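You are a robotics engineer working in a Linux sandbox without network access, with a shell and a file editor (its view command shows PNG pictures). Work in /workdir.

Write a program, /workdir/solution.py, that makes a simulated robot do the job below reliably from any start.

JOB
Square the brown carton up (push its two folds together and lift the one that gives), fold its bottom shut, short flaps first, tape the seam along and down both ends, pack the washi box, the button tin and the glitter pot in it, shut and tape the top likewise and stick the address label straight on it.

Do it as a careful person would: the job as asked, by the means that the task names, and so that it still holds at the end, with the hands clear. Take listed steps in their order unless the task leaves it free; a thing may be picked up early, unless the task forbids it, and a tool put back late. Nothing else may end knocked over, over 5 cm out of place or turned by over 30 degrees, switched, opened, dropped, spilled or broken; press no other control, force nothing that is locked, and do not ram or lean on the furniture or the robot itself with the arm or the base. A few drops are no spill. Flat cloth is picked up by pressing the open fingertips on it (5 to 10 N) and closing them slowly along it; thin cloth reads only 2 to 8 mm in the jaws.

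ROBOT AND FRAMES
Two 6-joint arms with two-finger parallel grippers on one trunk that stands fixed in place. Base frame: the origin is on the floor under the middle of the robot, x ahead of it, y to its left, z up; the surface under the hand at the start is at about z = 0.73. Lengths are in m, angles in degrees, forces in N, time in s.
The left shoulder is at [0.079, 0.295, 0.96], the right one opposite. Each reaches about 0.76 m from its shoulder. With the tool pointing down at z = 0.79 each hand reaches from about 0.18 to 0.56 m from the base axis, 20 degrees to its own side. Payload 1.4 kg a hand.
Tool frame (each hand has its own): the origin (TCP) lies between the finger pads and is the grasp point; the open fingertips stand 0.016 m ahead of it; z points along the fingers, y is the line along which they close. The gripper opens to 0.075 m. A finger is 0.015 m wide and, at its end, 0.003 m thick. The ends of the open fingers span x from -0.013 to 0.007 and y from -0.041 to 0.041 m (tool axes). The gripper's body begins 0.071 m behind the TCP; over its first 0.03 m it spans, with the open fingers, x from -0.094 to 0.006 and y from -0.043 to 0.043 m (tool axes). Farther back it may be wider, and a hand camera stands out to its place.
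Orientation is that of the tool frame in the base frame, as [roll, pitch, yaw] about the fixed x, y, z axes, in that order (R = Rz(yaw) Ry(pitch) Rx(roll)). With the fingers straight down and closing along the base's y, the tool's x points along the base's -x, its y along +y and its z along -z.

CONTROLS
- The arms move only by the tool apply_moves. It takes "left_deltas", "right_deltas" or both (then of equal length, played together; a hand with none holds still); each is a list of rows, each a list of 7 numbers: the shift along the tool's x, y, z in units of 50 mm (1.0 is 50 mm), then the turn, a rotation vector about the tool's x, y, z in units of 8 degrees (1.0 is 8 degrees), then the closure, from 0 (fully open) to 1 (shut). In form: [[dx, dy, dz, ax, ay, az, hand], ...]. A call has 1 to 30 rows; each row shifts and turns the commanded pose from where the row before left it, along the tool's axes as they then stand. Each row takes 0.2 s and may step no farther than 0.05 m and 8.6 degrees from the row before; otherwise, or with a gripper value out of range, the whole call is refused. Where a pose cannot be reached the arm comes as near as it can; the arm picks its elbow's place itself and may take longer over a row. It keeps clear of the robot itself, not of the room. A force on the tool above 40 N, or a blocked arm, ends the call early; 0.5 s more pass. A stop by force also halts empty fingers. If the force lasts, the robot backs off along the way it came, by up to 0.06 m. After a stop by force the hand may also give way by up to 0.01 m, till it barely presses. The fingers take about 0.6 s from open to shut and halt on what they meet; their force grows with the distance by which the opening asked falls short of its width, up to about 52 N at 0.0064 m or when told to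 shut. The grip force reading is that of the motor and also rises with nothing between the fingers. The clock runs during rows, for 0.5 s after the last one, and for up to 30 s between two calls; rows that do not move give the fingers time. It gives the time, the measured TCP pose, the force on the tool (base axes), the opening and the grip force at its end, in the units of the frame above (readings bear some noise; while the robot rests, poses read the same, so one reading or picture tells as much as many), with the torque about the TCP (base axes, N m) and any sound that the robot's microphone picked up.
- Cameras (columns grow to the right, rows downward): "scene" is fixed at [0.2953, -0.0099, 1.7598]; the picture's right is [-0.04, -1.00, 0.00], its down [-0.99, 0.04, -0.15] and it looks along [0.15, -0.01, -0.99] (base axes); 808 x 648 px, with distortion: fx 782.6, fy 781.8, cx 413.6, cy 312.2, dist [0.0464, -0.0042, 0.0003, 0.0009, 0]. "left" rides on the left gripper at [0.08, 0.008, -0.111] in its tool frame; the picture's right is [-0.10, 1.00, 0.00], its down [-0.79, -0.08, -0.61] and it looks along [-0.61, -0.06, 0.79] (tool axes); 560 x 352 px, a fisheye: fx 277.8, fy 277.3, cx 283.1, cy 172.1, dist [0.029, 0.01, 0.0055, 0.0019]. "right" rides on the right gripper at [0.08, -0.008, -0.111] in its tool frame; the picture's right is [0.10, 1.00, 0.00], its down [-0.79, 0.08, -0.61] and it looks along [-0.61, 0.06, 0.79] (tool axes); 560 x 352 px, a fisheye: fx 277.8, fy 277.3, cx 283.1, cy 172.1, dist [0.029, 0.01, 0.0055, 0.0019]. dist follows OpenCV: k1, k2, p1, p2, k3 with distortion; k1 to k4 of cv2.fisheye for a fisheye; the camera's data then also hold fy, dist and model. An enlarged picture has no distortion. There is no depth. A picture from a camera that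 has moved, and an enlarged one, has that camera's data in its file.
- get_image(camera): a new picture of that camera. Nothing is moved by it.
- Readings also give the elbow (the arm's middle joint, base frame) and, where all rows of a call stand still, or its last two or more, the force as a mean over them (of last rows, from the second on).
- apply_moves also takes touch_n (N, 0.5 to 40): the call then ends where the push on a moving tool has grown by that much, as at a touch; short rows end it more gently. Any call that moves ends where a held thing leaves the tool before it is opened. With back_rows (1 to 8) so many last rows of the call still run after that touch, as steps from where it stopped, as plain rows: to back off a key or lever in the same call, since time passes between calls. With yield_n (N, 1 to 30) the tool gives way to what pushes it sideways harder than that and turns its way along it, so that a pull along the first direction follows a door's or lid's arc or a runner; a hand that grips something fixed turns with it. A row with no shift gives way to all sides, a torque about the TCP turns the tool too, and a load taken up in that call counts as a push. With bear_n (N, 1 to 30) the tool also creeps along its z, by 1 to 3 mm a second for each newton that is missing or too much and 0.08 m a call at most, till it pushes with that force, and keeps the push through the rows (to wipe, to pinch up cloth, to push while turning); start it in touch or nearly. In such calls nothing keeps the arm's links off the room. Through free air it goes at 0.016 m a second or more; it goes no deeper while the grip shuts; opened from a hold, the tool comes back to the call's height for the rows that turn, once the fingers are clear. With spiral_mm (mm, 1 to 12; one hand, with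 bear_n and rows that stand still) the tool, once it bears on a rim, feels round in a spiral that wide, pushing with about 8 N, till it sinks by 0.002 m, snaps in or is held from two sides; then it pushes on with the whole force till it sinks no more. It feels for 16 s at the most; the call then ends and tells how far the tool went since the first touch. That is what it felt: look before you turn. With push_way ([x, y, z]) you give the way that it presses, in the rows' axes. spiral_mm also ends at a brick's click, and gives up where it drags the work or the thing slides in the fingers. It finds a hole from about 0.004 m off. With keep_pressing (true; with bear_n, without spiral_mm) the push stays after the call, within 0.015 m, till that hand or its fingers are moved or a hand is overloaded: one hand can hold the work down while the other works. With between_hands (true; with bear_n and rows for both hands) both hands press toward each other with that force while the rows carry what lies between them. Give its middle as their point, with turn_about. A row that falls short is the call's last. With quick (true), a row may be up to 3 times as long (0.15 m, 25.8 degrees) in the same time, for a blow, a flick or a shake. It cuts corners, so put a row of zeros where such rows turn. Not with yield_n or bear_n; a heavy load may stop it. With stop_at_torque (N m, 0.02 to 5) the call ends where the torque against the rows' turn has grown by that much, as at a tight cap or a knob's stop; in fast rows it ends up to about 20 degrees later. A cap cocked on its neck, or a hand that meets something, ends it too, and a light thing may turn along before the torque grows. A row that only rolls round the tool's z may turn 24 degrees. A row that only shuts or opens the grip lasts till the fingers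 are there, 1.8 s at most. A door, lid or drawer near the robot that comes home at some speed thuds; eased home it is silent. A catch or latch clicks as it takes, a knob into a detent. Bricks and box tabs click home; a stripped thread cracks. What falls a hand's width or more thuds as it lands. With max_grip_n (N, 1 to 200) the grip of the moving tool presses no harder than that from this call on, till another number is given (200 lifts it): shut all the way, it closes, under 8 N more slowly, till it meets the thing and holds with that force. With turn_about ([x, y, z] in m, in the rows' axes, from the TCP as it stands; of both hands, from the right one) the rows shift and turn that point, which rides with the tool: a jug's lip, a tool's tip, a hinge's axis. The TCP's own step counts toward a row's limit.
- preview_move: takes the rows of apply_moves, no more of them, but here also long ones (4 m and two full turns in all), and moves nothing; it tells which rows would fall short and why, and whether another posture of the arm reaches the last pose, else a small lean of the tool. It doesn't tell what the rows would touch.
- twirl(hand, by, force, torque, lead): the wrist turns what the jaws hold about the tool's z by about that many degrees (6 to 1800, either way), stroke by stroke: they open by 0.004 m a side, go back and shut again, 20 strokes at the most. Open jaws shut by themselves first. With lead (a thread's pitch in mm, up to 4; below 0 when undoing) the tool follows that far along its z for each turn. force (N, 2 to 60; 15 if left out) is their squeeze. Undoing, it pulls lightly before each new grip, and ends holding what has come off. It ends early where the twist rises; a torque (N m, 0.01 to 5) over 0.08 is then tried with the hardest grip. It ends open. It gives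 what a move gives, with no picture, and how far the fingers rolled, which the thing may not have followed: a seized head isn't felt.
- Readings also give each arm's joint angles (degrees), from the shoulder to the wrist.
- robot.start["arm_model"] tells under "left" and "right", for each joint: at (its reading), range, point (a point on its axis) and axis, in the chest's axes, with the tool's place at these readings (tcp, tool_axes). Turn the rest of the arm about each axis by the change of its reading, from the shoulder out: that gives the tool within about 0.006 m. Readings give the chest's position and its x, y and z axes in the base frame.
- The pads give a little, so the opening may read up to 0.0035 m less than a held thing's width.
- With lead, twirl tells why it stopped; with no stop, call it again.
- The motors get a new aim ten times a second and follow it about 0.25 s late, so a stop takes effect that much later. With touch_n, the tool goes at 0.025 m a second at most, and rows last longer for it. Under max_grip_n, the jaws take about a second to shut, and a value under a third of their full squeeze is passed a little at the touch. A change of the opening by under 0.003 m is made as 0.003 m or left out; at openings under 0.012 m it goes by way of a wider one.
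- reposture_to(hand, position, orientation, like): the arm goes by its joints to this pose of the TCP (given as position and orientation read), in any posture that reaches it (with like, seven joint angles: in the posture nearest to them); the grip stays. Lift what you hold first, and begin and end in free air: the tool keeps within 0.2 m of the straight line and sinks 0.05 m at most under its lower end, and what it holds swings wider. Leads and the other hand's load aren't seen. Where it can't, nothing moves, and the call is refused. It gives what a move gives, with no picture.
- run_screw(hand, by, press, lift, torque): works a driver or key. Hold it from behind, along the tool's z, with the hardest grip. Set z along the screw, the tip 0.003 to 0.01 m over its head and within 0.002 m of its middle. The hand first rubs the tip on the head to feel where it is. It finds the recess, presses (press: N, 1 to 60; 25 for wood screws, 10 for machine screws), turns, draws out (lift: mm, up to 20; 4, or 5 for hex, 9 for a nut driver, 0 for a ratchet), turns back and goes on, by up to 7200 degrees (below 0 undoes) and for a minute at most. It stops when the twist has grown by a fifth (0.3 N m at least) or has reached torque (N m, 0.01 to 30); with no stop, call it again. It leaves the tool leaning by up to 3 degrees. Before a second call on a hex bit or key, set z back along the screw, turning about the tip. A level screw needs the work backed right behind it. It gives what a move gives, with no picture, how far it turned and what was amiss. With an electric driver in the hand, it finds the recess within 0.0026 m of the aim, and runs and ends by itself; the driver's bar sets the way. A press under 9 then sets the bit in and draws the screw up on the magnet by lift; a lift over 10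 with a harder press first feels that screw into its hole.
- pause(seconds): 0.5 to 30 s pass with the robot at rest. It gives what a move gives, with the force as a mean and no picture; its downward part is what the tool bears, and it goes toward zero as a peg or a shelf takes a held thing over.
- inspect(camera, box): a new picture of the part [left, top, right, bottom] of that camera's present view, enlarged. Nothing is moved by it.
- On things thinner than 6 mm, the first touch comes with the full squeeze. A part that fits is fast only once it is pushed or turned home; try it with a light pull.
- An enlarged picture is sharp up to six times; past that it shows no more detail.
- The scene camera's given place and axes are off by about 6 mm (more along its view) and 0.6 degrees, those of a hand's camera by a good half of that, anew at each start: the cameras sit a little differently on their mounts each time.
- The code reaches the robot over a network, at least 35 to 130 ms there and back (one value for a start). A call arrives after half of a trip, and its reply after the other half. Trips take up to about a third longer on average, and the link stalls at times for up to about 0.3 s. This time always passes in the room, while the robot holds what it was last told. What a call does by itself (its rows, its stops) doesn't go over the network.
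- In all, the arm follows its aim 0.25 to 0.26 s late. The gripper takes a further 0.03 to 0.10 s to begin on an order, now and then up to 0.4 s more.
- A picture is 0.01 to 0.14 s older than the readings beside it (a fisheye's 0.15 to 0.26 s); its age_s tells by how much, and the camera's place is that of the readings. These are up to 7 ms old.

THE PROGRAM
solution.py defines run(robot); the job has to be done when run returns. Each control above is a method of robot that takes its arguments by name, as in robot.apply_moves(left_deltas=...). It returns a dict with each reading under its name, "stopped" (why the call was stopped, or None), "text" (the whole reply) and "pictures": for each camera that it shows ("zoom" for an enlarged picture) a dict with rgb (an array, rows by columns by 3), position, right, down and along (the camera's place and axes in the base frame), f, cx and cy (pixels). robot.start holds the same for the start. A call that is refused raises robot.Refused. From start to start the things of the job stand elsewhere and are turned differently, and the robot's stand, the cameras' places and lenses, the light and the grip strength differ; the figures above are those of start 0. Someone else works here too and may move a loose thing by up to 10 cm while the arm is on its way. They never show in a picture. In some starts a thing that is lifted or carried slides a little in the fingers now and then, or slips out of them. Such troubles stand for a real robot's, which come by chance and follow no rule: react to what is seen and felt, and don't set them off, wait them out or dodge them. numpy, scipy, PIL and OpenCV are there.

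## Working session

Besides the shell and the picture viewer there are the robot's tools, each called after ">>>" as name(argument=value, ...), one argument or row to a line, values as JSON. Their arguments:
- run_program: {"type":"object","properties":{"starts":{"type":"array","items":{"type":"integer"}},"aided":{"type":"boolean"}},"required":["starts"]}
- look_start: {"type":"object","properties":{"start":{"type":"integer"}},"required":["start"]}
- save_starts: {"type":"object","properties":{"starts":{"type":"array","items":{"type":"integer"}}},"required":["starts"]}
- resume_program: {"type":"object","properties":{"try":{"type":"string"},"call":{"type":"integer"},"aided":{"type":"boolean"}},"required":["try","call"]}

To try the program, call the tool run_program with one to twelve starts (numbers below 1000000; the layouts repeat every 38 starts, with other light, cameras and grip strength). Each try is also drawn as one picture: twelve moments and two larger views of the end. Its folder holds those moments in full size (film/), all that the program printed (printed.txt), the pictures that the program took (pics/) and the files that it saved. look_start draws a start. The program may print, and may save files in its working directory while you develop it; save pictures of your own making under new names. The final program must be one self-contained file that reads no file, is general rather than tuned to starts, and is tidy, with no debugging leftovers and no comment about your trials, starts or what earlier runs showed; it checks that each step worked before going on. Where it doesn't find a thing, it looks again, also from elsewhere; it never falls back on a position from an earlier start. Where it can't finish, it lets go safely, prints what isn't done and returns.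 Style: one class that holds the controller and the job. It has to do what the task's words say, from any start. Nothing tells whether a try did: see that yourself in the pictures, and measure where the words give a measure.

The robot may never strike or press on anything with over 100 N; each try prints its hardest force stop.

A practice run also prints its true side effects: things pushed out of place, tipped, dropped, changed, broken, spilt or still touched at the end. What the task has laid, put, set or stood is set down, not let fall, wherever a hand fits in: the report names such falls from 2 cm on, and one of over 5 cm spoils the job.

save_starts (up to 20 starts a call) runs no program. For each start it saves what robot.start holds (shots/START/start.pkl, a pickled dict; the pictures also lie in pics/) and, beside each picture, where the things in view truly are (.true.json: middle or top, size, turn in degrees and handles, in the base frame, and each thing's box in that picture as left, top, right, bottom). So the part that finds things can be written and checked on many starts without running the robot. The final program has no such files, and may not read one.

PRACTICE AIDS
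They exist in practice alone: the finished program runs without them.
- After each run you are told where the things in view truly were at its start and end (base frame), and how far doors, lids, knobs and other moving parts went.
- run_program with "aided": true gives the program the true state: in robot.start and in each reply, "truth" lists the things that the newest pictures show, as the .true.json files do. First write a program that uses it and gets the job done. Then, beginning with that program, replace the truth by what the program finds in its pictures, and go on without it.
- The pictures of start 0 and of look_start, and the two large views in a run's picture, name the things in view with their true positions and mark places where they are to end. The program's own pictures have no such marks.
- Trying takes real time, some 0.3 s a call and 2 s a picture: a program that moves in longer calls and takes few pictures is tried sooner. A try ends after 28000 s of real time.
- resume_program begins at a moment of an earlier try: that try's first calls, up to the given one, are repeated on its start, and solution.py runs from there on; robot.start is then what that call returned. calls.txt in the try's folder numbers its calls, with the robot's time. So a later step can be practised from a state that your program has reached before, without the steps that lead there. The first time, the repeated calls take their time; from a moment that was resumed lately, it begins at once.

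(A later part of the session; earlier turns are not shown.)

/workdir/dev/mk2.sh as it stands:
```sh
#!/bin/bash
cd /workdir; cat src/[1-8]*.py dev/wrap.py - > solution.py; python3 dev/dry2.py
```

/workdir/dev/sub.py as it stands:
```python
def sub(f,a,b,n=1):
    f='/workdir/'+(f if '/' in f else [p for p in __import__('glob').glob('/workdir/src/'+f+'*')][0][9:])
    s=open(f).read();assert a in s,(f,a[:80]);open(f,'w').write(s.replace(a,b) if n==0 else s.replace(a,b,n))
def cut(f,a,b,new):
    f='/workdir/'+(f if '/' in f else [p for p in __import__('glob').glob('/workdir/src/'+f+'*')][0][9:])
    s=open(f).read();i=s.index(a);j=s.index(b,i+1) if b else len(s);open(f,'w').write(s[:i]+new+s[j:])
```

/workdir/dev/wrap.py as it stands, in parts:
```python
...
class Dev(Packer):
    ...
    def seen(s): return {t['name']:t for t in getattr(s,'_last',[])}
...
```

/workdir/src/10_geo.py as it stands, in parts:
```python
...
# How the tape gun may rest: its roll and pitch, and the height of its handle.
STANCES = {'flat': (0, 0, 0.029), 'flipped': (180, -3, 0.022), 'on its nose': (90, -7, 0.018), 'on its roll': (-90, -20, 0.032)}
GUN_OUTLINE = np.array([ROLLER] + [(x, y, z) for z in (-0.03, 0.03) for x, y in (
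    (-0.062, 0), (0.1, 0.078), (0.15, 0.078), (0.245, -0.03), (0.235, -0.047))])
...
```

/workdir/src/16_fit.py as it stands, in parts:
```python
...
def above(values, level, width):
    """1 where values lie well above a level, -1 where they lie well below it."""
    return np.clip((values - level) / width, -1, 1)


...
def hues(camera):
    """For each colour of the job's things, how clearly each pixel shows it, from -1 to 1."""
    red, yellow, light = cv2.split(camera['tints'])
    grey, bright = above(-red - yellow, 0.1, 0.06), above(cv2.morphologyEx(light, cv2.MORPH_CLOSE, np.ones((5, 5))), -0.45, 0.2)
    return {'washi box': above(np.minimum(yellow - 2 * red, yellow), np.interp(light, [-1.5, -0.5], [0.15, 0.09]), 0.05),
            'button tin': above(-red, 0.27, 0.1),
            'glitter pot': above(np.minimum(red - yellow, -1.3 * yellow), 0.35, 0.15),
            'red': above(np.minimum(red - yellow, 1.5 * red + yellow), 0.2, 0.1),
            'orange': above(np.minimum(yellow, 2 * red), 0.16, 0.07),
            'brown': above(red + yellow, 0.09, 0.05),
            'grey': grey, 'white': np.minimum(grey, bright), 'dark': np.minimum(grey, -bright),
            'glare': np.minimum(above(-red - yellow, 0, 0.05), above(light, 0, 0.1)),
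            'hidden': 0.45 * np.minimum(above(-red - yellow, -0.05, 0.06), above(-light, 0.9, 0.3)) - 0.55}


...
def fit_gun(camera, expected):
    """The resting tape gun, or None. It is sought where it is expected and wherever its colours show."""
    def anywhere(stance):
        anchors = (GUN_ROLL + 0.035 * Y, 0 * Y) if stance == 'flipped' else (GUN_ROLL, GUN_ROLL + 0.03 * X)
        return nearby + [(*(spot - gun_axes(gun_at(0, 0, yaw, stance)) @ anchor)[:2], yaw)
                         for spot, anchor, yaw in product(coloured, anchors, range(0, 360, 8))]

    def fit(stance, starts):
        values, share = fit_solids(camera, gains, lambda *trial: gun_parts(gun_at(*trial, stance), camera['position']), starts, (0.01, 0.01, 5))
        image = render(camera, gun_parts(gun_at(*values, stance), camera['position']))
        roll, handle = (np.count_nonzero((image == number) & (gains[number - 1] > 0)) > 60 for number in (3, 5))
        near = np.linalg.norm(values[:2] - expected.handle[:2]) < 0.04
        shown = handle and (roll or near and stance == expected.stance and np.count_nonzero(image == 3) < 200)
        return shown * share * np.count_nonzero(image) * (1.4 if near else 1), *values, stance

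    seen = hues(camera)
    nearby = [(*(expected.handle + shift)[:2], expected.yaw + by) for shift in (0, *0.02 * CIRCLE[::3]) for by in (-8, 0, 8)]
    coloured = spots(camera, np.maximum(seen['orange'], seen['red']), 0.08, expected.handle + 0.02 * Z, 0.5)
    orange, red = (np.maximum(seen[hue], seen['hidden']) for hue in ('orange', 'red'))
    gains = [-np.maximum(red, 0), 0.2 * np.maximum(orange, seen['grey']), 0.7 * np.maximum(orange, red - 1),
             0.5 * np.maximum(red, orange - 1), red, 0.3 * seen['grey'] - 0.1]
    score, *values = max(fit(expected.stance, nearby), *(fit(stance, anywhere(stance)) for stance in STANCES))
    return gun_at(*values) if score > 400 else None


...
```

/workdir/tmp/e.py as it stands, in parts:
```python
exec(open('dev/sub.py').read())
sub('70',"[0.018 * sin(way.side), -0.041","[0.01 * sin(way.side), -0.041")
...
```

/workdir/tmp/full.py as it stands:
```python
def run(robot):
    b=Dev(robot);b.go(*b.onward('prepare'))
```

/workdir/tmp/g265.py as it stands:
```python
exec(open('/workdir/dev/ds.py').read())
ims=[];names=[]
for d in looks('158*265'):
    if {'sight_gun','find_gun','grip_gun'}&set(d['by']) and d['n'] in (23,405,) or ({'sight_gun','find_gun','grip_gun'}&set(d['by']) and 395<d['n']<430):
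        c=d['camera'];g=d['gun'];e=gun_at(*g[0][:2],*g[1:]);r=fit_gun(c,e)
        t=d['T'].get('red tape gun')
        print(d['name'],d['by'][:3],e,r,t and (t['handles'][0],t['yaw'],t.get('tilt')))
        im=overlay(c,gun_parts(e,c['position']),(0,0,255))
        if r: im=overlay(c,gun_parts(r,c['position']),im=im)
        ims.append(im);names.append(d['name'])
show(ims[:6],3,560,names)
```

View /workdir/tmp/m.png

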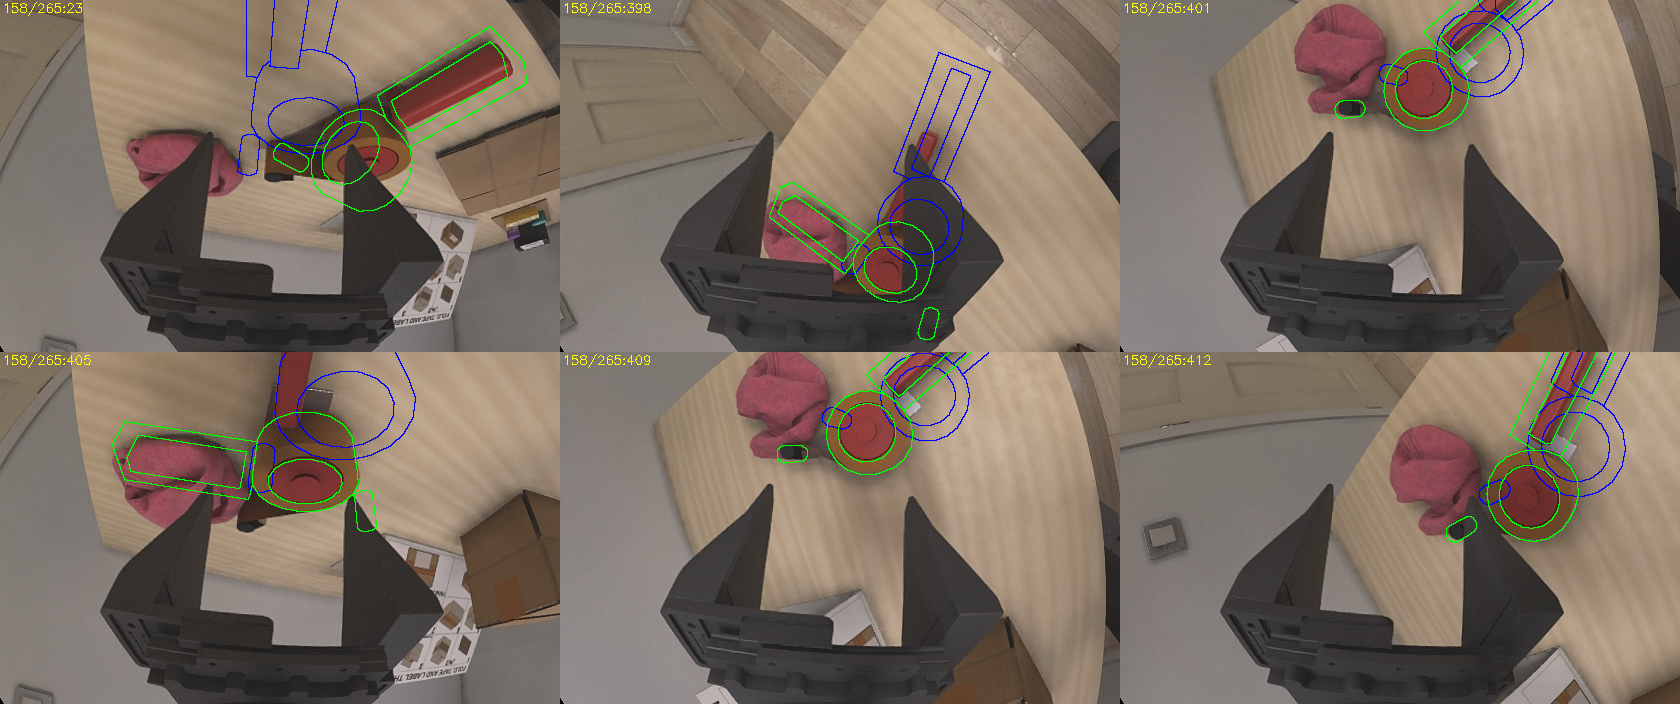

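```bash
cd /workdir && export OMP_NUM_THREADS=1 && python3 - <<'E'
exec(open('dev/sub.py').read())
sub('16',"""            'orange': above(""","""            'pink': above(-yellow - 0.35 * red, 0, 0.05),
            'orange': above(""")
sub('16',"0.5 * np.maximum(red, orange - 1), red, 0.3","0.5 * np.maximum(red, orange - 1), np.minimum(red, 0.7 - 0.3 * seen['pink']), 0.3")
sub('10',"STANCES = {'flat': (0, 0, 0.029), 'flipped': (180, -3, 0.022), 'on its nose': (90, -7, 0.018), 'on its roll': (-90, -20, 0.032)}",
"""STANCES = {'flat': (0, 0, 0.029), 'flipped': (180, -3, 0.022),
           'on its nose': (90, -7, 0.018), 'on its roll': (-90, -20, 0.032), 'on its head': (-90, 50, 0.168)}""")
E
python3 tmp/g265.py | cut -c1-260; time N=0 python3 dev/bg.py '158*'
```

```text
158/265:23 ['sight_gun', 'find_gun', 'there'] Gun(handle=array([ 0.3  , -0.65 ,  0.759]), yaw=24.0, stance='flat') Gun(handle=array([ 0.302, -0.457,  0.748]), yaw=np.float64(-16.12553042392335), stance='on its nose') ([0.291, -0.467, 0.759], -15.0, 0)
158/265:398 ['peek', 'overlook', 'find_gun'] Gun(handle=array([ 0.3  , -0.65 ,  0.759]), yaw=24.0, stance='flat') Gun(handle=array([ 0.375, -0.623,  0.759]), yaw=np.float64(23.921363134952912), stance='flat') ([0.376, -0.628, 0.759], 21.0, 0)
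158/265:401 ['peek', 'overlook', 'sight_gun'] Gun(handle=array([ 0.3  , -0.65 ,  0.759]), yaw=24.0, stance='flat') Gun(handle=array([ 0.382, -0.628,  0.759]), yaw=np.float64(24.329515961157483), stance='flat') ([0.376, -0.628, 0.759], 21.0, 0)
158/265:405 ['sight_gun', 'find_gun', 'there'] Gun(handle=array([ 0.3  , -0.65 ,  0.759]), yaw=24.0, stance='flat') Gun(handle=array([ 0.393, -0.626,  0.759]), yaw=np.float64(24.454334198840485), stance='flat') ([0.376, -0.628, 0.759], 21.0, 0)
158/265:409 ['peek', 'overlook', 'sight_gun'] Gun(handle=array([ 0.3  , -0.65 ,  0.759]), yaw=24.0, stance='flat') Gun(handle=array([ 0.384, -0.629,  0.759]), yaw=np.float64(24.768725690099274), stance='flat') ([0.376, -0.628, 0.759], 21.0, 0)
158/265:412 ['peek', 'overlook', 'find_gun'] Gun(handle=array([ 0.3  , -0.65 ,  0.759]), yaw=24.0, stance='flat') Gun(handle=array([ 0.378, -0.633,  0.759]), yaw=np.float64(23.78031227249241), stance='flat') ([0.376, -0.628, 0.759], 21.0, 0)
158/265:416 ['sight_gun', 'find_gun', 'there'] Gun(handle=array([ 0.3  , -0.65 ,  0.759]), yaw=24.0, stance='flat') Gun(handle=array([ 0.392, -0.627,  0.759]), yaw=np.float64(24.27438905611885), stance='flat') ([0.376, -0.628, 0.759], 21.0, 0)
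158/265:420 ['peek', 'overlook', 'sight_gun'] Gun(handle=array([ 0.3  , -0.65 ,  0.759]), yaw=24.0, stance='flat') Gun(handle=array([ 0.383, -0.63 ,  0.759]), yaw=np.float64(24.612362427965593), stance='flat') ([0.376, -0.628, 0.759], 21.0, 0)
158/265:424 ['sight_gun', 'find_gun', 'there'] Gun(handle=array([ 0.3  , -0.65 ,  0.759]), yaw=24.0, stance='flat') Gun(handle=array([ 0.393, -0.626,  0.759]), yaw=np.float64(24.655527157312235), stance='flat') ([0.376, -0.628, 0.759], 21.0, 0)
158/265:429 ['peek', 'overlook', 'find_gun'] Gun(handle=array([ 0.3  , -0.65 ,  0.759]), yaw=24.0, stance='flat') None None
76 61 mm [ 9.22  18.974 22.812] deg [2.6  3.8  4.66] s 1.3610889252863432
158/256:22 flat [28 -7  0] -0.0 0; 158/256:27 flat [29 -7  0] 1.8 0; 158/256:32 flat [33 -6  0] 0.8 0; 158/256:629 flat [24 -2  0] -0.5 0; 158/257:27 flat [ 25 -16   0] -0.3 0; 158/257:32 flat [ 31 -15   0] -0.0 0; 158/257:368 None None None 0; 158/257:371 None None None 0; 158/257:375 None None None 0; 158/257:383 None None None 0; 158/257:1077 flat [ 31 -14   0] 0.3 0; 158/265:23 on its nose [ 11  10 -11] -1.1 0; 158/265:370 on its head [ 48 131 139] -48.8 0; 158/265:384 on its head [ 55  66 139] -15.7 0; 
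odd ok: []
real	1m26.909s
user	2m4.593s
sys	0m3.522s
```

View /workdir/tmp/m.png

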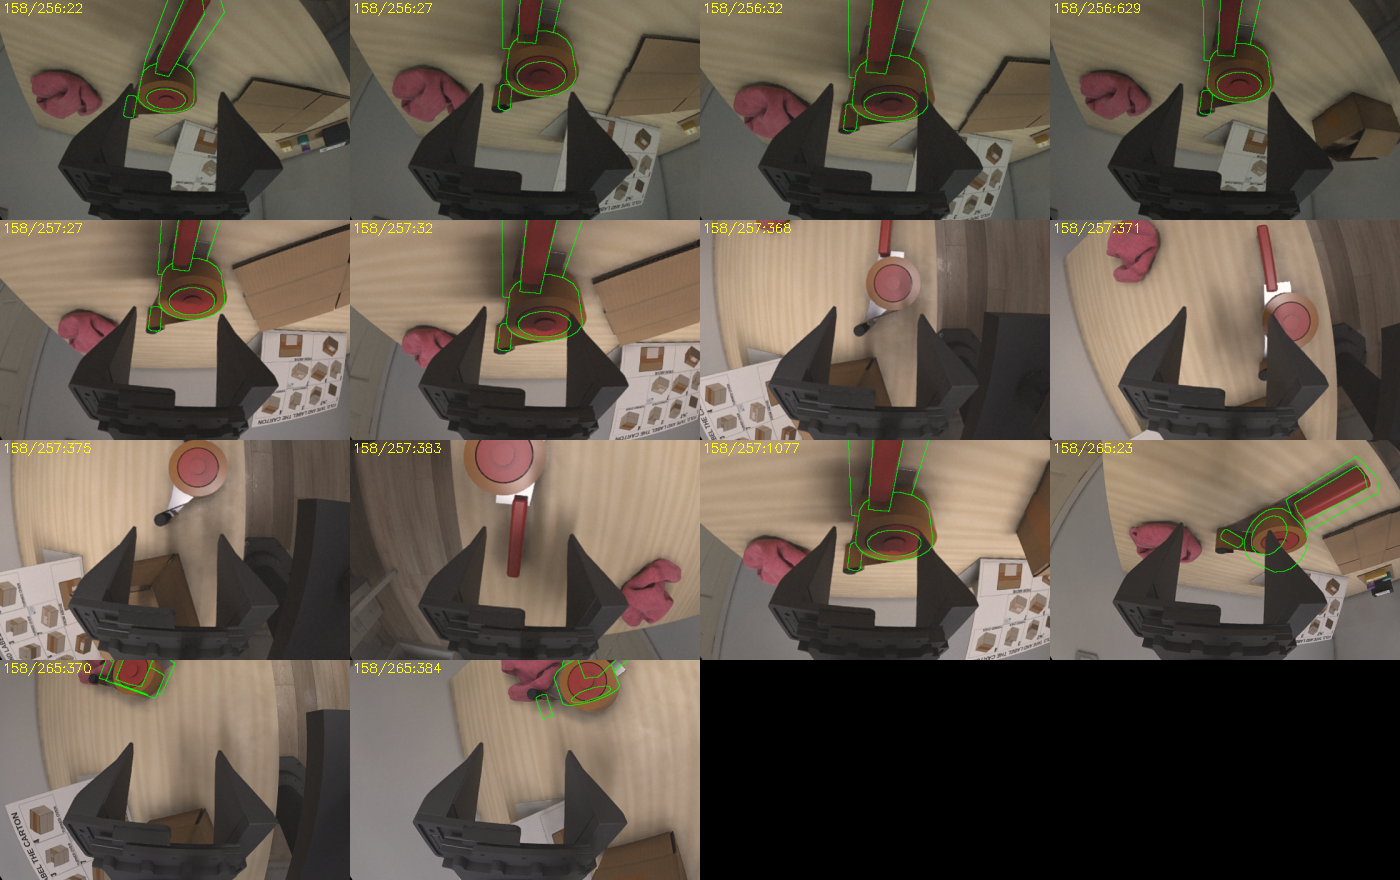

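```bash
cd /workdir && export OMP_NUM_THREADS=1 && cp -r src src_ctx25 && time dev/mk2.sh < tmp/full.py 2>&1 | tail -5
```

```text
eased call 204 right 7 [-36.  83.  14.  98.  51. -36.] 1.037
eased call 204 right 19 [-37.  70.  14. 112.  51. -38.] 1.114
eased call 256 right 10 [-36.  73.  14. 102.  45. -32.] 1.058
label left 0 0 20 -1 [ 470 -150] [215.   1.  70.]
dry ok 462 calls 887 s
real	0m15.252s
user	0m14.752s
sys	0m0.288s
```

```bash
cd /workdir && cat src/40_carton.py
```

```text
    # The carton

    def plant(self, hand):
        """Lowers the fingertips in small steps till they lag behind their aim or bear on something."""
        least, free = np.inf, self.now[hand + '_contact_force'][2]
        for _ in range(16):
            self.shift(**{hand: -0.003 * Z})
            lag = self.lag(hand)[2]
            if lag - least > 0.004 or self.now[hand + '_contact_force'][2] > min(free, 4) + 13:
                return self.tip_of(hand)[2]
            least = min(least, lag + 0.001)
        raise InterruptedError('the fingertips met nothing')

    def fork(self):
        """Parts the right hand's fingers: the outer one is to push the fold, the inner one keeps it from climbing."""
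        self.closure['right'], self.pivot['right'] = 1 - FORK / SPAN, FINGERTIP * Z - FORK / 2 * Y

    def catch_fold(self, spot, along):
        """Pushes the right hand's fingertip from a spot against the fold. False where it passes over it."""
        axes = self.goal['right'][1]
        self.move(right=[self.reaching('right', spot - 0.01 * along + up * Z, axes) for up in (0.03, 0)])
        for _ in range(2):
            self.shift(right=0.005 * along)
            self.trim('right')
        slack = (self.tip_of('left') - self.tip_of('right')) @ along - 2 * (HALF_LENGTH + HALF_WIDTH)
        for step in (slack + 0.035, 0.01, 0.01, 0.01, 0.01, 0.01):
            self.shift(0.005, right=step * along)
            if self.lag('right') @ along < -0.015:
                return True
        return False

    def raise_fold(self, along, most):
        """Presses the folds together and lifts the right one.

        Returns 0 where the carton has opened, 1 where it stayed flat and -1 where the finger slipped over it."""
        def station(angle, force):
            raised = start['right'] + 0.16 * ((1 - cos(angle)) * along + (sin(angle) - sin(2)) * Z)
            return {'left': (*tip(start['left'], self.goal['left'][1]), -0.75 * force * along),
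                    'right': (*self.reaching('right', raised, self.goal['right'][1]), force * along)}

        start = {hand: self.tip_of(hand) - self.lag(hand) * Z for hand in HANDS}
        for angle, force in ((2, 10), (5, 12), (8, 0.8 * most), (9, most), (14, 16), (22, 13), (32, 9), (45, 5)):
            start['left'][2] += np.clip((self.now['left_contact_force'][2] - 11) / 4000, -0.001, 0.003)
            self.move(0.008, 3, **station(angle, force))
            apart = (self.lag('left') - self.lag('right')) @ along
            if apart < -0.03 and angle > 14:
                raise InterruptedError('the finger slipped off the half open carton')
            if not -0.03 < apart < 0.015:
                self.through([station(lower, 0) for lower in np.linspace(angle, 8, 3)], 0.012)
                return np.sign(apart)
        return 0

    def slide_flat(self, place):
        """Draws the flat carton to a place under two fingertips."""
        def station(middle, yaw, up):
            points = {hand: middle + turn(Z, yaw) @ [-0.03, along, up] for hand, along in (('left', 0.04), ('right', -0.19))}
            return {hand: tip(point, leaning(hand, 12, np.interp(point[0], [0.24, 0.33], [-8, 18]))) for hand, point in points.items()}

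        middle, yaw = self.middle, self.yaw
        self.closure.update(left=SHUT, right=SHUT)
        self.swing(**station(middle, yaw, 0.16))
        self.move(**station(middle, yaw, 0.035))
        self.trim(*HANDS)
        self.move(**station(middle, yaw, 0.022))
        depth = {hand: self.plant(hand) - TABLE for hand in HANDS}
        self.move(0.012, **{hand: [(*station(middle + (place - middle) * part, yaw * (1 - part), depth[hand])[hand], -9 * Z)
                                   for part in (0, 0.33, 0.67, 1)] for hand in HANDS})
        self.shift(0.012, **{hand: -self.lag(hand) * [1, 1, 0] for hand in HANDS})
        self.lift(0.12, *HANDS)

    def stop_fold(self, gap):
        """Plants the left fingertips a gap away from the carton's left fold. Returns how far across the carton they stand.

        Fingertips that meet the table early lean less than is read, so they also lie farther out."""
        def pose(across, lean, forward, roll, up=0):
            return tip(self.at(across, HALF_LENGTH + gap, up), leaning('left', lean, forward, self.yaw) @ turn(Z, roll))

        def room(stance):
            position, axes = pose(*stance)
            tube = distance(balls(position, axes, SHUT), Block(self.at(0, gap, 0.16), self.yaw, (0.256, 0.23))) - HAND_BALLS[:, 3]
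            free = min(clearance(position + aside * Y, axes, self.others('carton'), SHUT) + aside / 2 for aside in (0, 0.02))
            return (min(free, tube[6:].min() + 0.015, (margin('left', position, axes) - 3) / 300, 0.018)
                    - abs(np.subtract(stance, (0, 32, 8, 0))) @ [0.04, 1e-4, 1e-4, 1e-4])

        stance = max(product((0, -0.025, 0.025), (24, 32, 40), (8, 20, 32), (0, -15, -30)), key=room)
        self.closure['left'] = SHUT
        self.swing(left=pose(*stance, 0.16))
        self.move(left=pose(*stance, 0.028))
        self.trim('left')
        self.shift(left=-0.01 * Z)
        self.misread['left'] = np.clip(self.plant('left') - TABLE - 0.004, -0.014, 0.014) * (0.85 * Z - 0.6 * Y)
        return stance[0]

    def open_tube(self, across):
        """Opens the flat carton half way, trying the fold at several heights. Returns where its lower right fold is."""
        spot, along, axes = self.at(across, -0.289, 0), turn(Z, self.yaw) @ Y, leaning('right', 20, 0, self.yaw)
        self.closure['right'] = SHUT
        self.swing(right=tip(spot + 0.16 * Z, axes))
        self.move(right=tip(spot + 0.028 * Z, axes))
        self.trim('right')
        self.shift(right=-0.014 * Z)
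        table = self.plant('right')
        self.misread['right'] = np.clip(table - TABLE, -0.01, 0.01) * 0.85 * Z
        spot[2] = table + 0.012 + 0.16 * sin(self.shear - 5) * (self.shear > 9)
        self.lift(0.04, 'right')
        self.fork()
        step = -0.0025
        for attempt in range(8):
            higher = self.raise_fold(along, min(19 + 2 * attempt, 25)) if self.catch_fold(spot, along) else -1
            if not higher:
                return self.tip_of('right') - self.lag('right') - 0.16 * sin(45) * (Z - along)
            step = step if higher * step > 0 else higher * max(0.7 * abs(step), 0.001)
            spot[2] += step
        raise InterruptedError('the carton did not open')

    def square_up(self, gap):
        """Opens the carton into a tube and bends it past square, so that it springs back to nearly square."""
        def wall(angle):
            return 0.16 * (sin(angle) * Z - cos(angle) * along)

        def corner(angle, squeeze=0, press=0):
            part, lean = (np.interp(angle, [45, 85], ends) for ends in ([1, 0.94], [20, 32]))
            return (*self.reaching('right', hinge + part * wall(angle), leaning('right', lean, 5, self.yaw)),
                    squeeze * along - press * unit(wall(angle)))

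        def on_top(angle, press=0, inboard=0.11, up=0):
            return (*tip(flat(hinge) + wall(angle) + inboard * along + (stop[2] + 0.007 + up) * Z, leaning('left', 34, 25, self.yaw)),
                    -press * unit(wall(angle)))

        along, across = turn(Z, self.yaw) @ Y, self.stop_fold(gap)
        stop = self.tip_of('left')
        if self.shear < 20:
            hinge = self.open_tube(across)
        else:
            self.fork()
            hinge = self.at(across, gap - HALF_LENGTH - 0.008, -0.006)
            position, axes, _ = corner(self.shear)
            position = position - (gap + 0.012) * along
            self.swing(right=(position + 0.06 * Z, axes))
            self.trim('right')
            self.move(0.012, right=[(position, axes)] + [corner(angle, 4) for angle in np.linspace(self.shear, 58, 3)])
        self.move(0.012, right=[corner(58, 4), corner(72, 3, 1), corner(85, 1, 4), corner(95, 0, 5)])
        for _ in range(4):
            if self.now['right_contact_force'][2] < 9:
                hinge[2] -= 0.003
                self.move(right=corner(95, 0, 5))
        away = [(*tip(stop + aside * along + up * Z, self.goal['left'][1]), 0 * Z)
                for aside, up in ((0.01, 0.004), (0.024, 0.012), (0.03, 0.09), (0.05, 0.12))]
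        self.move(0.02, left=away + [on_top(95, 0, 0.26, 0.03), on_top(95, up=0.03)])
        self.move(0.008, left=on_top(95, 10))
        stages = ((105, 10), (115, 9), (125, 6), (135, 3))
        self.move(0.012, left=[on_top(*stage) for stage in stages], right=[corner(angle, 0, 4) for angle, _ in stages])
        self.wait(15)
        self.move(0.015, left=[on_top(angle, 3) for angle in (120, 105, 92)], right=[corner(angle, 0, 3) for angle in (120, 105, 92)])
        self.move(0.015, left=on_top(90, up=0.05), right=(corner(88)[0] + 0.05 * Z, *corner(88)[1:]))
        self.pivot['right'] = FINGERTIP * Z

    def stand_up(self):
        """Takes the lying tube by its upper flap and rears it onto its far end."""
        def held(crease, pitch, yaw=0):
            axes = axes_from(turn(Z, yaw) @ turn(Y, pitch) @ X, -turn(Z, yaw) @ Y)
            return crease - 0.05 * axes[:, 2], axes

        def reared(angle):
            return self.place - HALF_WIDTH * X + turn(Y, angle) @ [-FLAP - WALL - 0.004, 0, 0.16]

        crease, yaw = self.at(-WALL / 2, -0.16 * cos(self.shear), 0.16 * sin(self.shear) + 0.004), self.yaw
        ahead, axes = turn(Z, yaw) @ X, held(crease, 28, yaw)[1]
        mouth = crease - 0.047 * ahead + 0.01 * Z
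        self.closure['right'] = OPEN
        steep = held(crease, np.interp(crease[0], [0.35, 0.41], [45, 28]), yaw)[1]
        self.swing(right=(mouth - 0.065 * ahead + 0.1 * Z, steep))
        self.move(right=(mouth - 0.065 * ahead + 0.005 * Z, steep))
        self.trim('right')
        self.move(0.012, right=(mouth, axes))
        self.grip(20, right=SHUT)
        try:
            self.move(0.015, right=[held(crease + 0.05 * Z - 0.03 * ahead, 42, yaw)] + [
                held(reared(angle), pitch) for angle, pitch in ((30, 55), (45, 68), (60, 80), (75, 82), (90, 82))])
        finally:
            self.grip(right=0.5)
            self.shift(right=-0.065 * self.goal['right'][1][:, 2])

    def clasp(self, axle, yaw, reach, force=0):
        """Poses of both hands, their fingertips facing each other along an axle."""
        along = turn(Z, yaw) @ Y
        axes = {hand: leaning(hand, 40, 12, 0.8 * yaw) if SIDE[hand] * yaw > 0
                else leaning(hand, 40 + 0.15 * abs(yaw), 12 + 0.45 * abs(yaw)) for hand in HANDS}
        return {hand: (*self.touching(hand, axle + SIDE[hand] * reach * along, axes[hand]), -SIDE[hand] * force * along)
                for hand in HANDS}

    def through(self, stations, step=0.02):
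        return self.move(step, **{hand: [station[hand] for station in stations] for hand in HANDS})

    def turn_over(self, offset):
        """Lifts the carton between the fingertips, off its middle, so that its bottom swings down, and rolls it onto the table.

        Where no tape shows on top, an earlier go has left the carton on its side."""
        def held(ahead, height, reach=HALF_LENGTH, force=12):
            return self.clasp(landing + ahead * X + height * Z, 0, reach, force)

        upended = self.taped_share(self.find_carton(UPENDED), 0.015, 1.8 * HALF_LENGTH) > 0.5
        axle = self.at(-offset, 0, -0.087) if upended else self.at(0.003, 0, -0.1)
        landing = np.array([self.place[0], -0.34, TABLE])
        self.closure.update(left=SHUT, right=SHUT)
        self.swing(**self.clasp(axle + 0.135 * Z, self.yaw, HALF_LENGTH + 0.05))
        self.move(**self.clasp(axle, self.yaw, HALF_LENGTH + 0.03))
        self.trim(*HANDS)
        self.through([self.clasp(axle + up * Z, self.yaw, HALF_LENGTH, force) for up, force in ((0, 0), (0, 12), (0.085, 12))], 0.008)
        self.through([held(-0.08, 0.175), held(-0.085, 0.153)], 0.012)
        self.wait(1.5)
        self.through([held(-0.045, 0.131), held(-0.005, 0.106), held(0.018, 0.082), held(0.018, 0.082, force=0)], 0.008)
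        self.expect_carton(landing)
        self.through([held(0.018, 0.084, HALF_LENGTH + 0.035, 0), held(0.018, 0.21, HALF_LENGTH + 0.05, 0)])

    def slide(self, place, by):
        """Takes the standing carton between the fingertips, draws it to a place and turns it.

        Returns the angle by which it was turned, which the reach of the arms may keep below the one asked."""
        grip = wrap(self.yaw + np.clip(by, -16, 16), 90) - np.clip(by, -16, 16)
        half = HALF_LENGTH if abs(wrap(grip - self.yaw, 180)) < 45 else HALF_WIDTH
        by = np.clip(grip + by, -48, 48) - grip
        middle, clear = self.middle - 0.032 * Z, 0.069 + 0.045 * cos(self.flaps.min())
        way = (place - middle) * [1, 1, 0]
        self.closure.update(left=SHUT, right=SHUT)
        self.swing(**self.clasp(middle + clear * Z, grip, half + 0.035))
        self.move(**self.clasp(middle, grip, half + 0.028))
        self.trim(*HANDS)
        self.move(0.012, **self.clasp(middle, grip, half - 0.01))
        self.through([self.clasp(middle + way * part, grip + by * part, half - 0.01) for part in np.linspace(0.2, 1, 5)]
                     + [self.clasp(middle + way, grip + by, half + 0.025)], 0.012)
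        self.expect_carton(place)
        self.move(**self.clasp(middle + way + clear * Z, grip + by, half + 0.03))
        return by

    def arrange(self, place, by):
        """Brings the standing carton to a place and turns it by an angle, in as many goes as it takes."""
        for _ in range(10):
            if abs(by) < 8 and np.linalg.norm((self.middle - place)[:2]) < 0.022:
                return
            before, asked = self.yaw, 0
            with self.recovering():
                asked = self.slide(place, by)
            self.find_carton()
            by -= asked + wrap(self.yaw - before - asked, 180)
        raise RuntimeError('the carton could not be brought into place')

    def at(self, across, along, up):
        """A point given from the middle of the carton's rim, or of its lower wall while it lies."""
        return self.middle + turn(Z, self.yaw) @ [across, along, up]

    def spread_long_flaps(self, reach):
        """Bends the long flaps a little outward, so that the short ones pass between them."""
        def station(across, up):
            return {'left': self.touching('left', self.at(-across, 0.03, up), leaning('left', 38, 0, self.yaw)),
                    'right': self.touching('right', self.at(across, 0.03, up), leaning('right', 30, 25, self.yaw))}

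        self.closure.update(left=SHUT, right=SHUT)
        self.swing(left=tip(self.at(-0.055, 0.11, 0.12), leaning('left', 38, 0)),
                   right=tip(self.at(0.04, -0.08, 0.12), leaning('right', 30, 25)))
        self.through([station(0.05, 0.11), station(0.05, 0.06)])
        self.through([station(reach, 0.055), station(0.05, 0.06), station(0.05, 0.11)], 0.012)

    def beside(self, hand, along, up):
        """A point given from the middle of the rim, toward the wall that faces a hand."""
        return self.middle + turn(Z, wrap(self.yaw, 90)) @ [0, SIDE[hand] * along, up]

    def fold_lone_flap(self, half, lever, deepest, hand, other):
        """Bends one flap in, while the other hand backs the opposite wall. A stiff flap makes the carton give way."""
        def station(angle, radius, out, up):
            give = np.interp(angle, [58, 90], [0.0015, 0]) * np.clip(-SIDE[hand] * self.push[hand][1], 0, 12)
            points = {hand: (half - give - radius * sin(angle), radius * cos(angle)), other: (half + out, up)}
            return {name: self.touching(name, self.beside(name, *point), leaning(name, 32, 15)) for name, point in points.items()}

        self.closure.update(left=SHUT, right=SHUT)
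        self.swing(**station(-30, 0.11, 0.04, 0.09))
        self.move(**station(-35, 0.06, 0.03, -0.018))
        self.trim(*HANDS)
        for angles in ((-20, -5, 10, 20), [28], [36], [46], [58], np.linspace(72, min(deepest, 115), 3)):
            self.through([station(angle, np.interp(angle, [40, 90], [lever, 0.05]),
                                  np.interp(angle, [-20, 10, 100], [0.012, -0.002, 0.006]), -0.018) for angle in angles], 0.012)
            self.urge(*HANDS)
        if deepest < 100:
            self.bear_down(17, hand)
        self.wait(10)
        self.push.update(left=0 * Z, right=0 * Z)
        self.through([station(70, 0.06, 0.03, -0.018), station(20, 0.12, 0.04, 0.1)])

    def fold_pair(self, half, lever, deepest):
        """Bends two opposite flaps in with the inner fingers."""
        def station(angle, further=0):
            radius = further + np.interp(angle, [-10, 30, 40, 90, 150], [0.06, lever, lever, 0.05, 0.06])
            axes = {hand: leaning(hand, np.interp(angle, [90, 157], [28, 13]), 15, wrap(self.yaw, 90)) for hand in HANDS}
            return {hand: (*self.touching(hand, self.beside(hand, half - radius * sin(angle), radius * cos(angle))
                                          + SIDE[hand] * SPAN / 2 * axes[hand][:, 1], axes[hand]), 0 * Z) for hand in HANDS}

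        self.closure.update(left=OPEN, right=OPEN)
        self.swing(**station(-20, 0.06))
        self.move(**station(-30))
        self.trim(*HANDS)
        self.through([station(angle) for angle in range(-20, 41, 15)], 0.012)
        if (self.lag('left') - self.lag('right'))[1] > 0.7 * lever:
            self.through([station(-30), station(-20, 0.06)])
            raise InterruptedError('the flaps are jammed')
        self.through([station(angle) for angle in np.linspace(55, deepest, 7)], 0.012)
        self.urge(*HANDS)
        if deepest < 100:
            self.bear_down(17, *HANDS)
        self.wait(10)
        self.through([station(angle) for angle in np.linspace(deepest, 40, 5)] + [station(20, 0.07)])

    def fold_flaps(self):
        """Folds the two flaps that face the hands, the bottom's short ones so far that they spring back to level."""
        if abs(self.yaw) < 45:
            angles, bend = self.flaps[:2], (HALF_LENGTH - 0.002, 0.052, 157 if self.level == UPENDED else 115)
        else:
            angles, bend = self.flaps[[3, 2] if self.yaw > 0 else [2, 3]], (HALF_WIDTH - 0.002, 0.06, 98)
        if np.ptp(angles) > 25:
            self.fold_lone_flap(*bend, *(HANDS[flap] for flap in np.argsort(angles)))
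        else:
            self.fold_pair(*bend)

    def fold_near_flap_first(self):
        """Folds the long flaps over short ones that the goods have kept from being bent far.

        The right hand holds the short flaps down till the near flap covers them, then fetches the far one."""
        def near(angle, radius=0.066, force=0, lean=0):
            axes = leaning('left', 32, lean, self.yaw)
            return (*self.touching('left', self.at(radius * sin(angle) - 0.086, 0.058, radius * cos(angle)), axes),
                    force * turn(Z, self.yaw) @ [cos(angle), 0, -sin(angle)])

        def far(angle, radius=0.06, force=0):
            axes = leaning('right', 35, np.interp(angle, [20, 90], [24, 10]), self.yaw)
            return (*self.touching('right', self.at(0.086 - radius * sin(angle), 0.03, radius * cos(angle)), axes),
                    force * turn(Z, self.yaw) @ [-cos(angle), 0, -sin(angle)])

        bar, ahead, pull = slanting('right', 50, 10, self.yaw), turn(Z, self.yaw) @ X, 3
        self.closure.update(left=SHUT, right=SHUT)
        self.swing(left=near(-21, 0.14), right=tip(self.at(0.03, 0.052, 0.12), bar))
        self.trim(*HANDS)
        self.move(0.015, left=near(-28, 0.085), right=tip(self.at(0.034, 0.052, -0.022), bar))
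        self.move(0.008, left=[near(-19, 0.061), near(-6, 0.052), near(20, 0.05), near(56, 0.056)],
                  right=[(*self.goal['right'], -force * ahead) for force in (0, 0, 1, 2)])
        slip = np.clip(-self.lag('left') @ ahead, 0, 0.025) * ahead
        self.move(right=(*tip(self.at(0.04, 0, 0.12), bar), 0 * Z))
        self.swing(right=far(0, 0.13))
        self.move(right=[(position + slip, axes) for position, axes, _ in (far(-18, 0.12), far(-36, 0.072))] + [far(-18)])
        self.move(0.008, left=[near(60, 0.062, 2), near(68, force=4), near(78, force=6), near(92, force=9)],
                  right=[far(-6, force=2), far(0, force=3), far(0, force=2), far(-3)])
        position, axes, push = near(92, 0.06, 13, 28)
        self.move(0.008, left=(position + np.clip(self.lag('left')[2], -0.01, 0.014) * Z, axes, push))
        for angle, force in ((15, 1), (35, 3), (42, 3), (50, 4), (62, 5), (76, 6), (92, 8)):
            position, axes, push = far(angle, np.interp(angle, [15, 50, 76], [0.06, 0.048, 0.052]), force)
            push -= pull * min(1.4 * cos(angle), 1) * ahead
            self.move(0.012, left=(*self.goal['left'], -0.6 * flat(push) - 15 * Z), right=(position, axes, push))
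            pull = np.clip(pull + 250 * self.lag('right') @ ahead, 0, 12)
        self.wait(10)
        self.move(left=near(25, 0.1, lean=15), right=far(20, 0.11))
```

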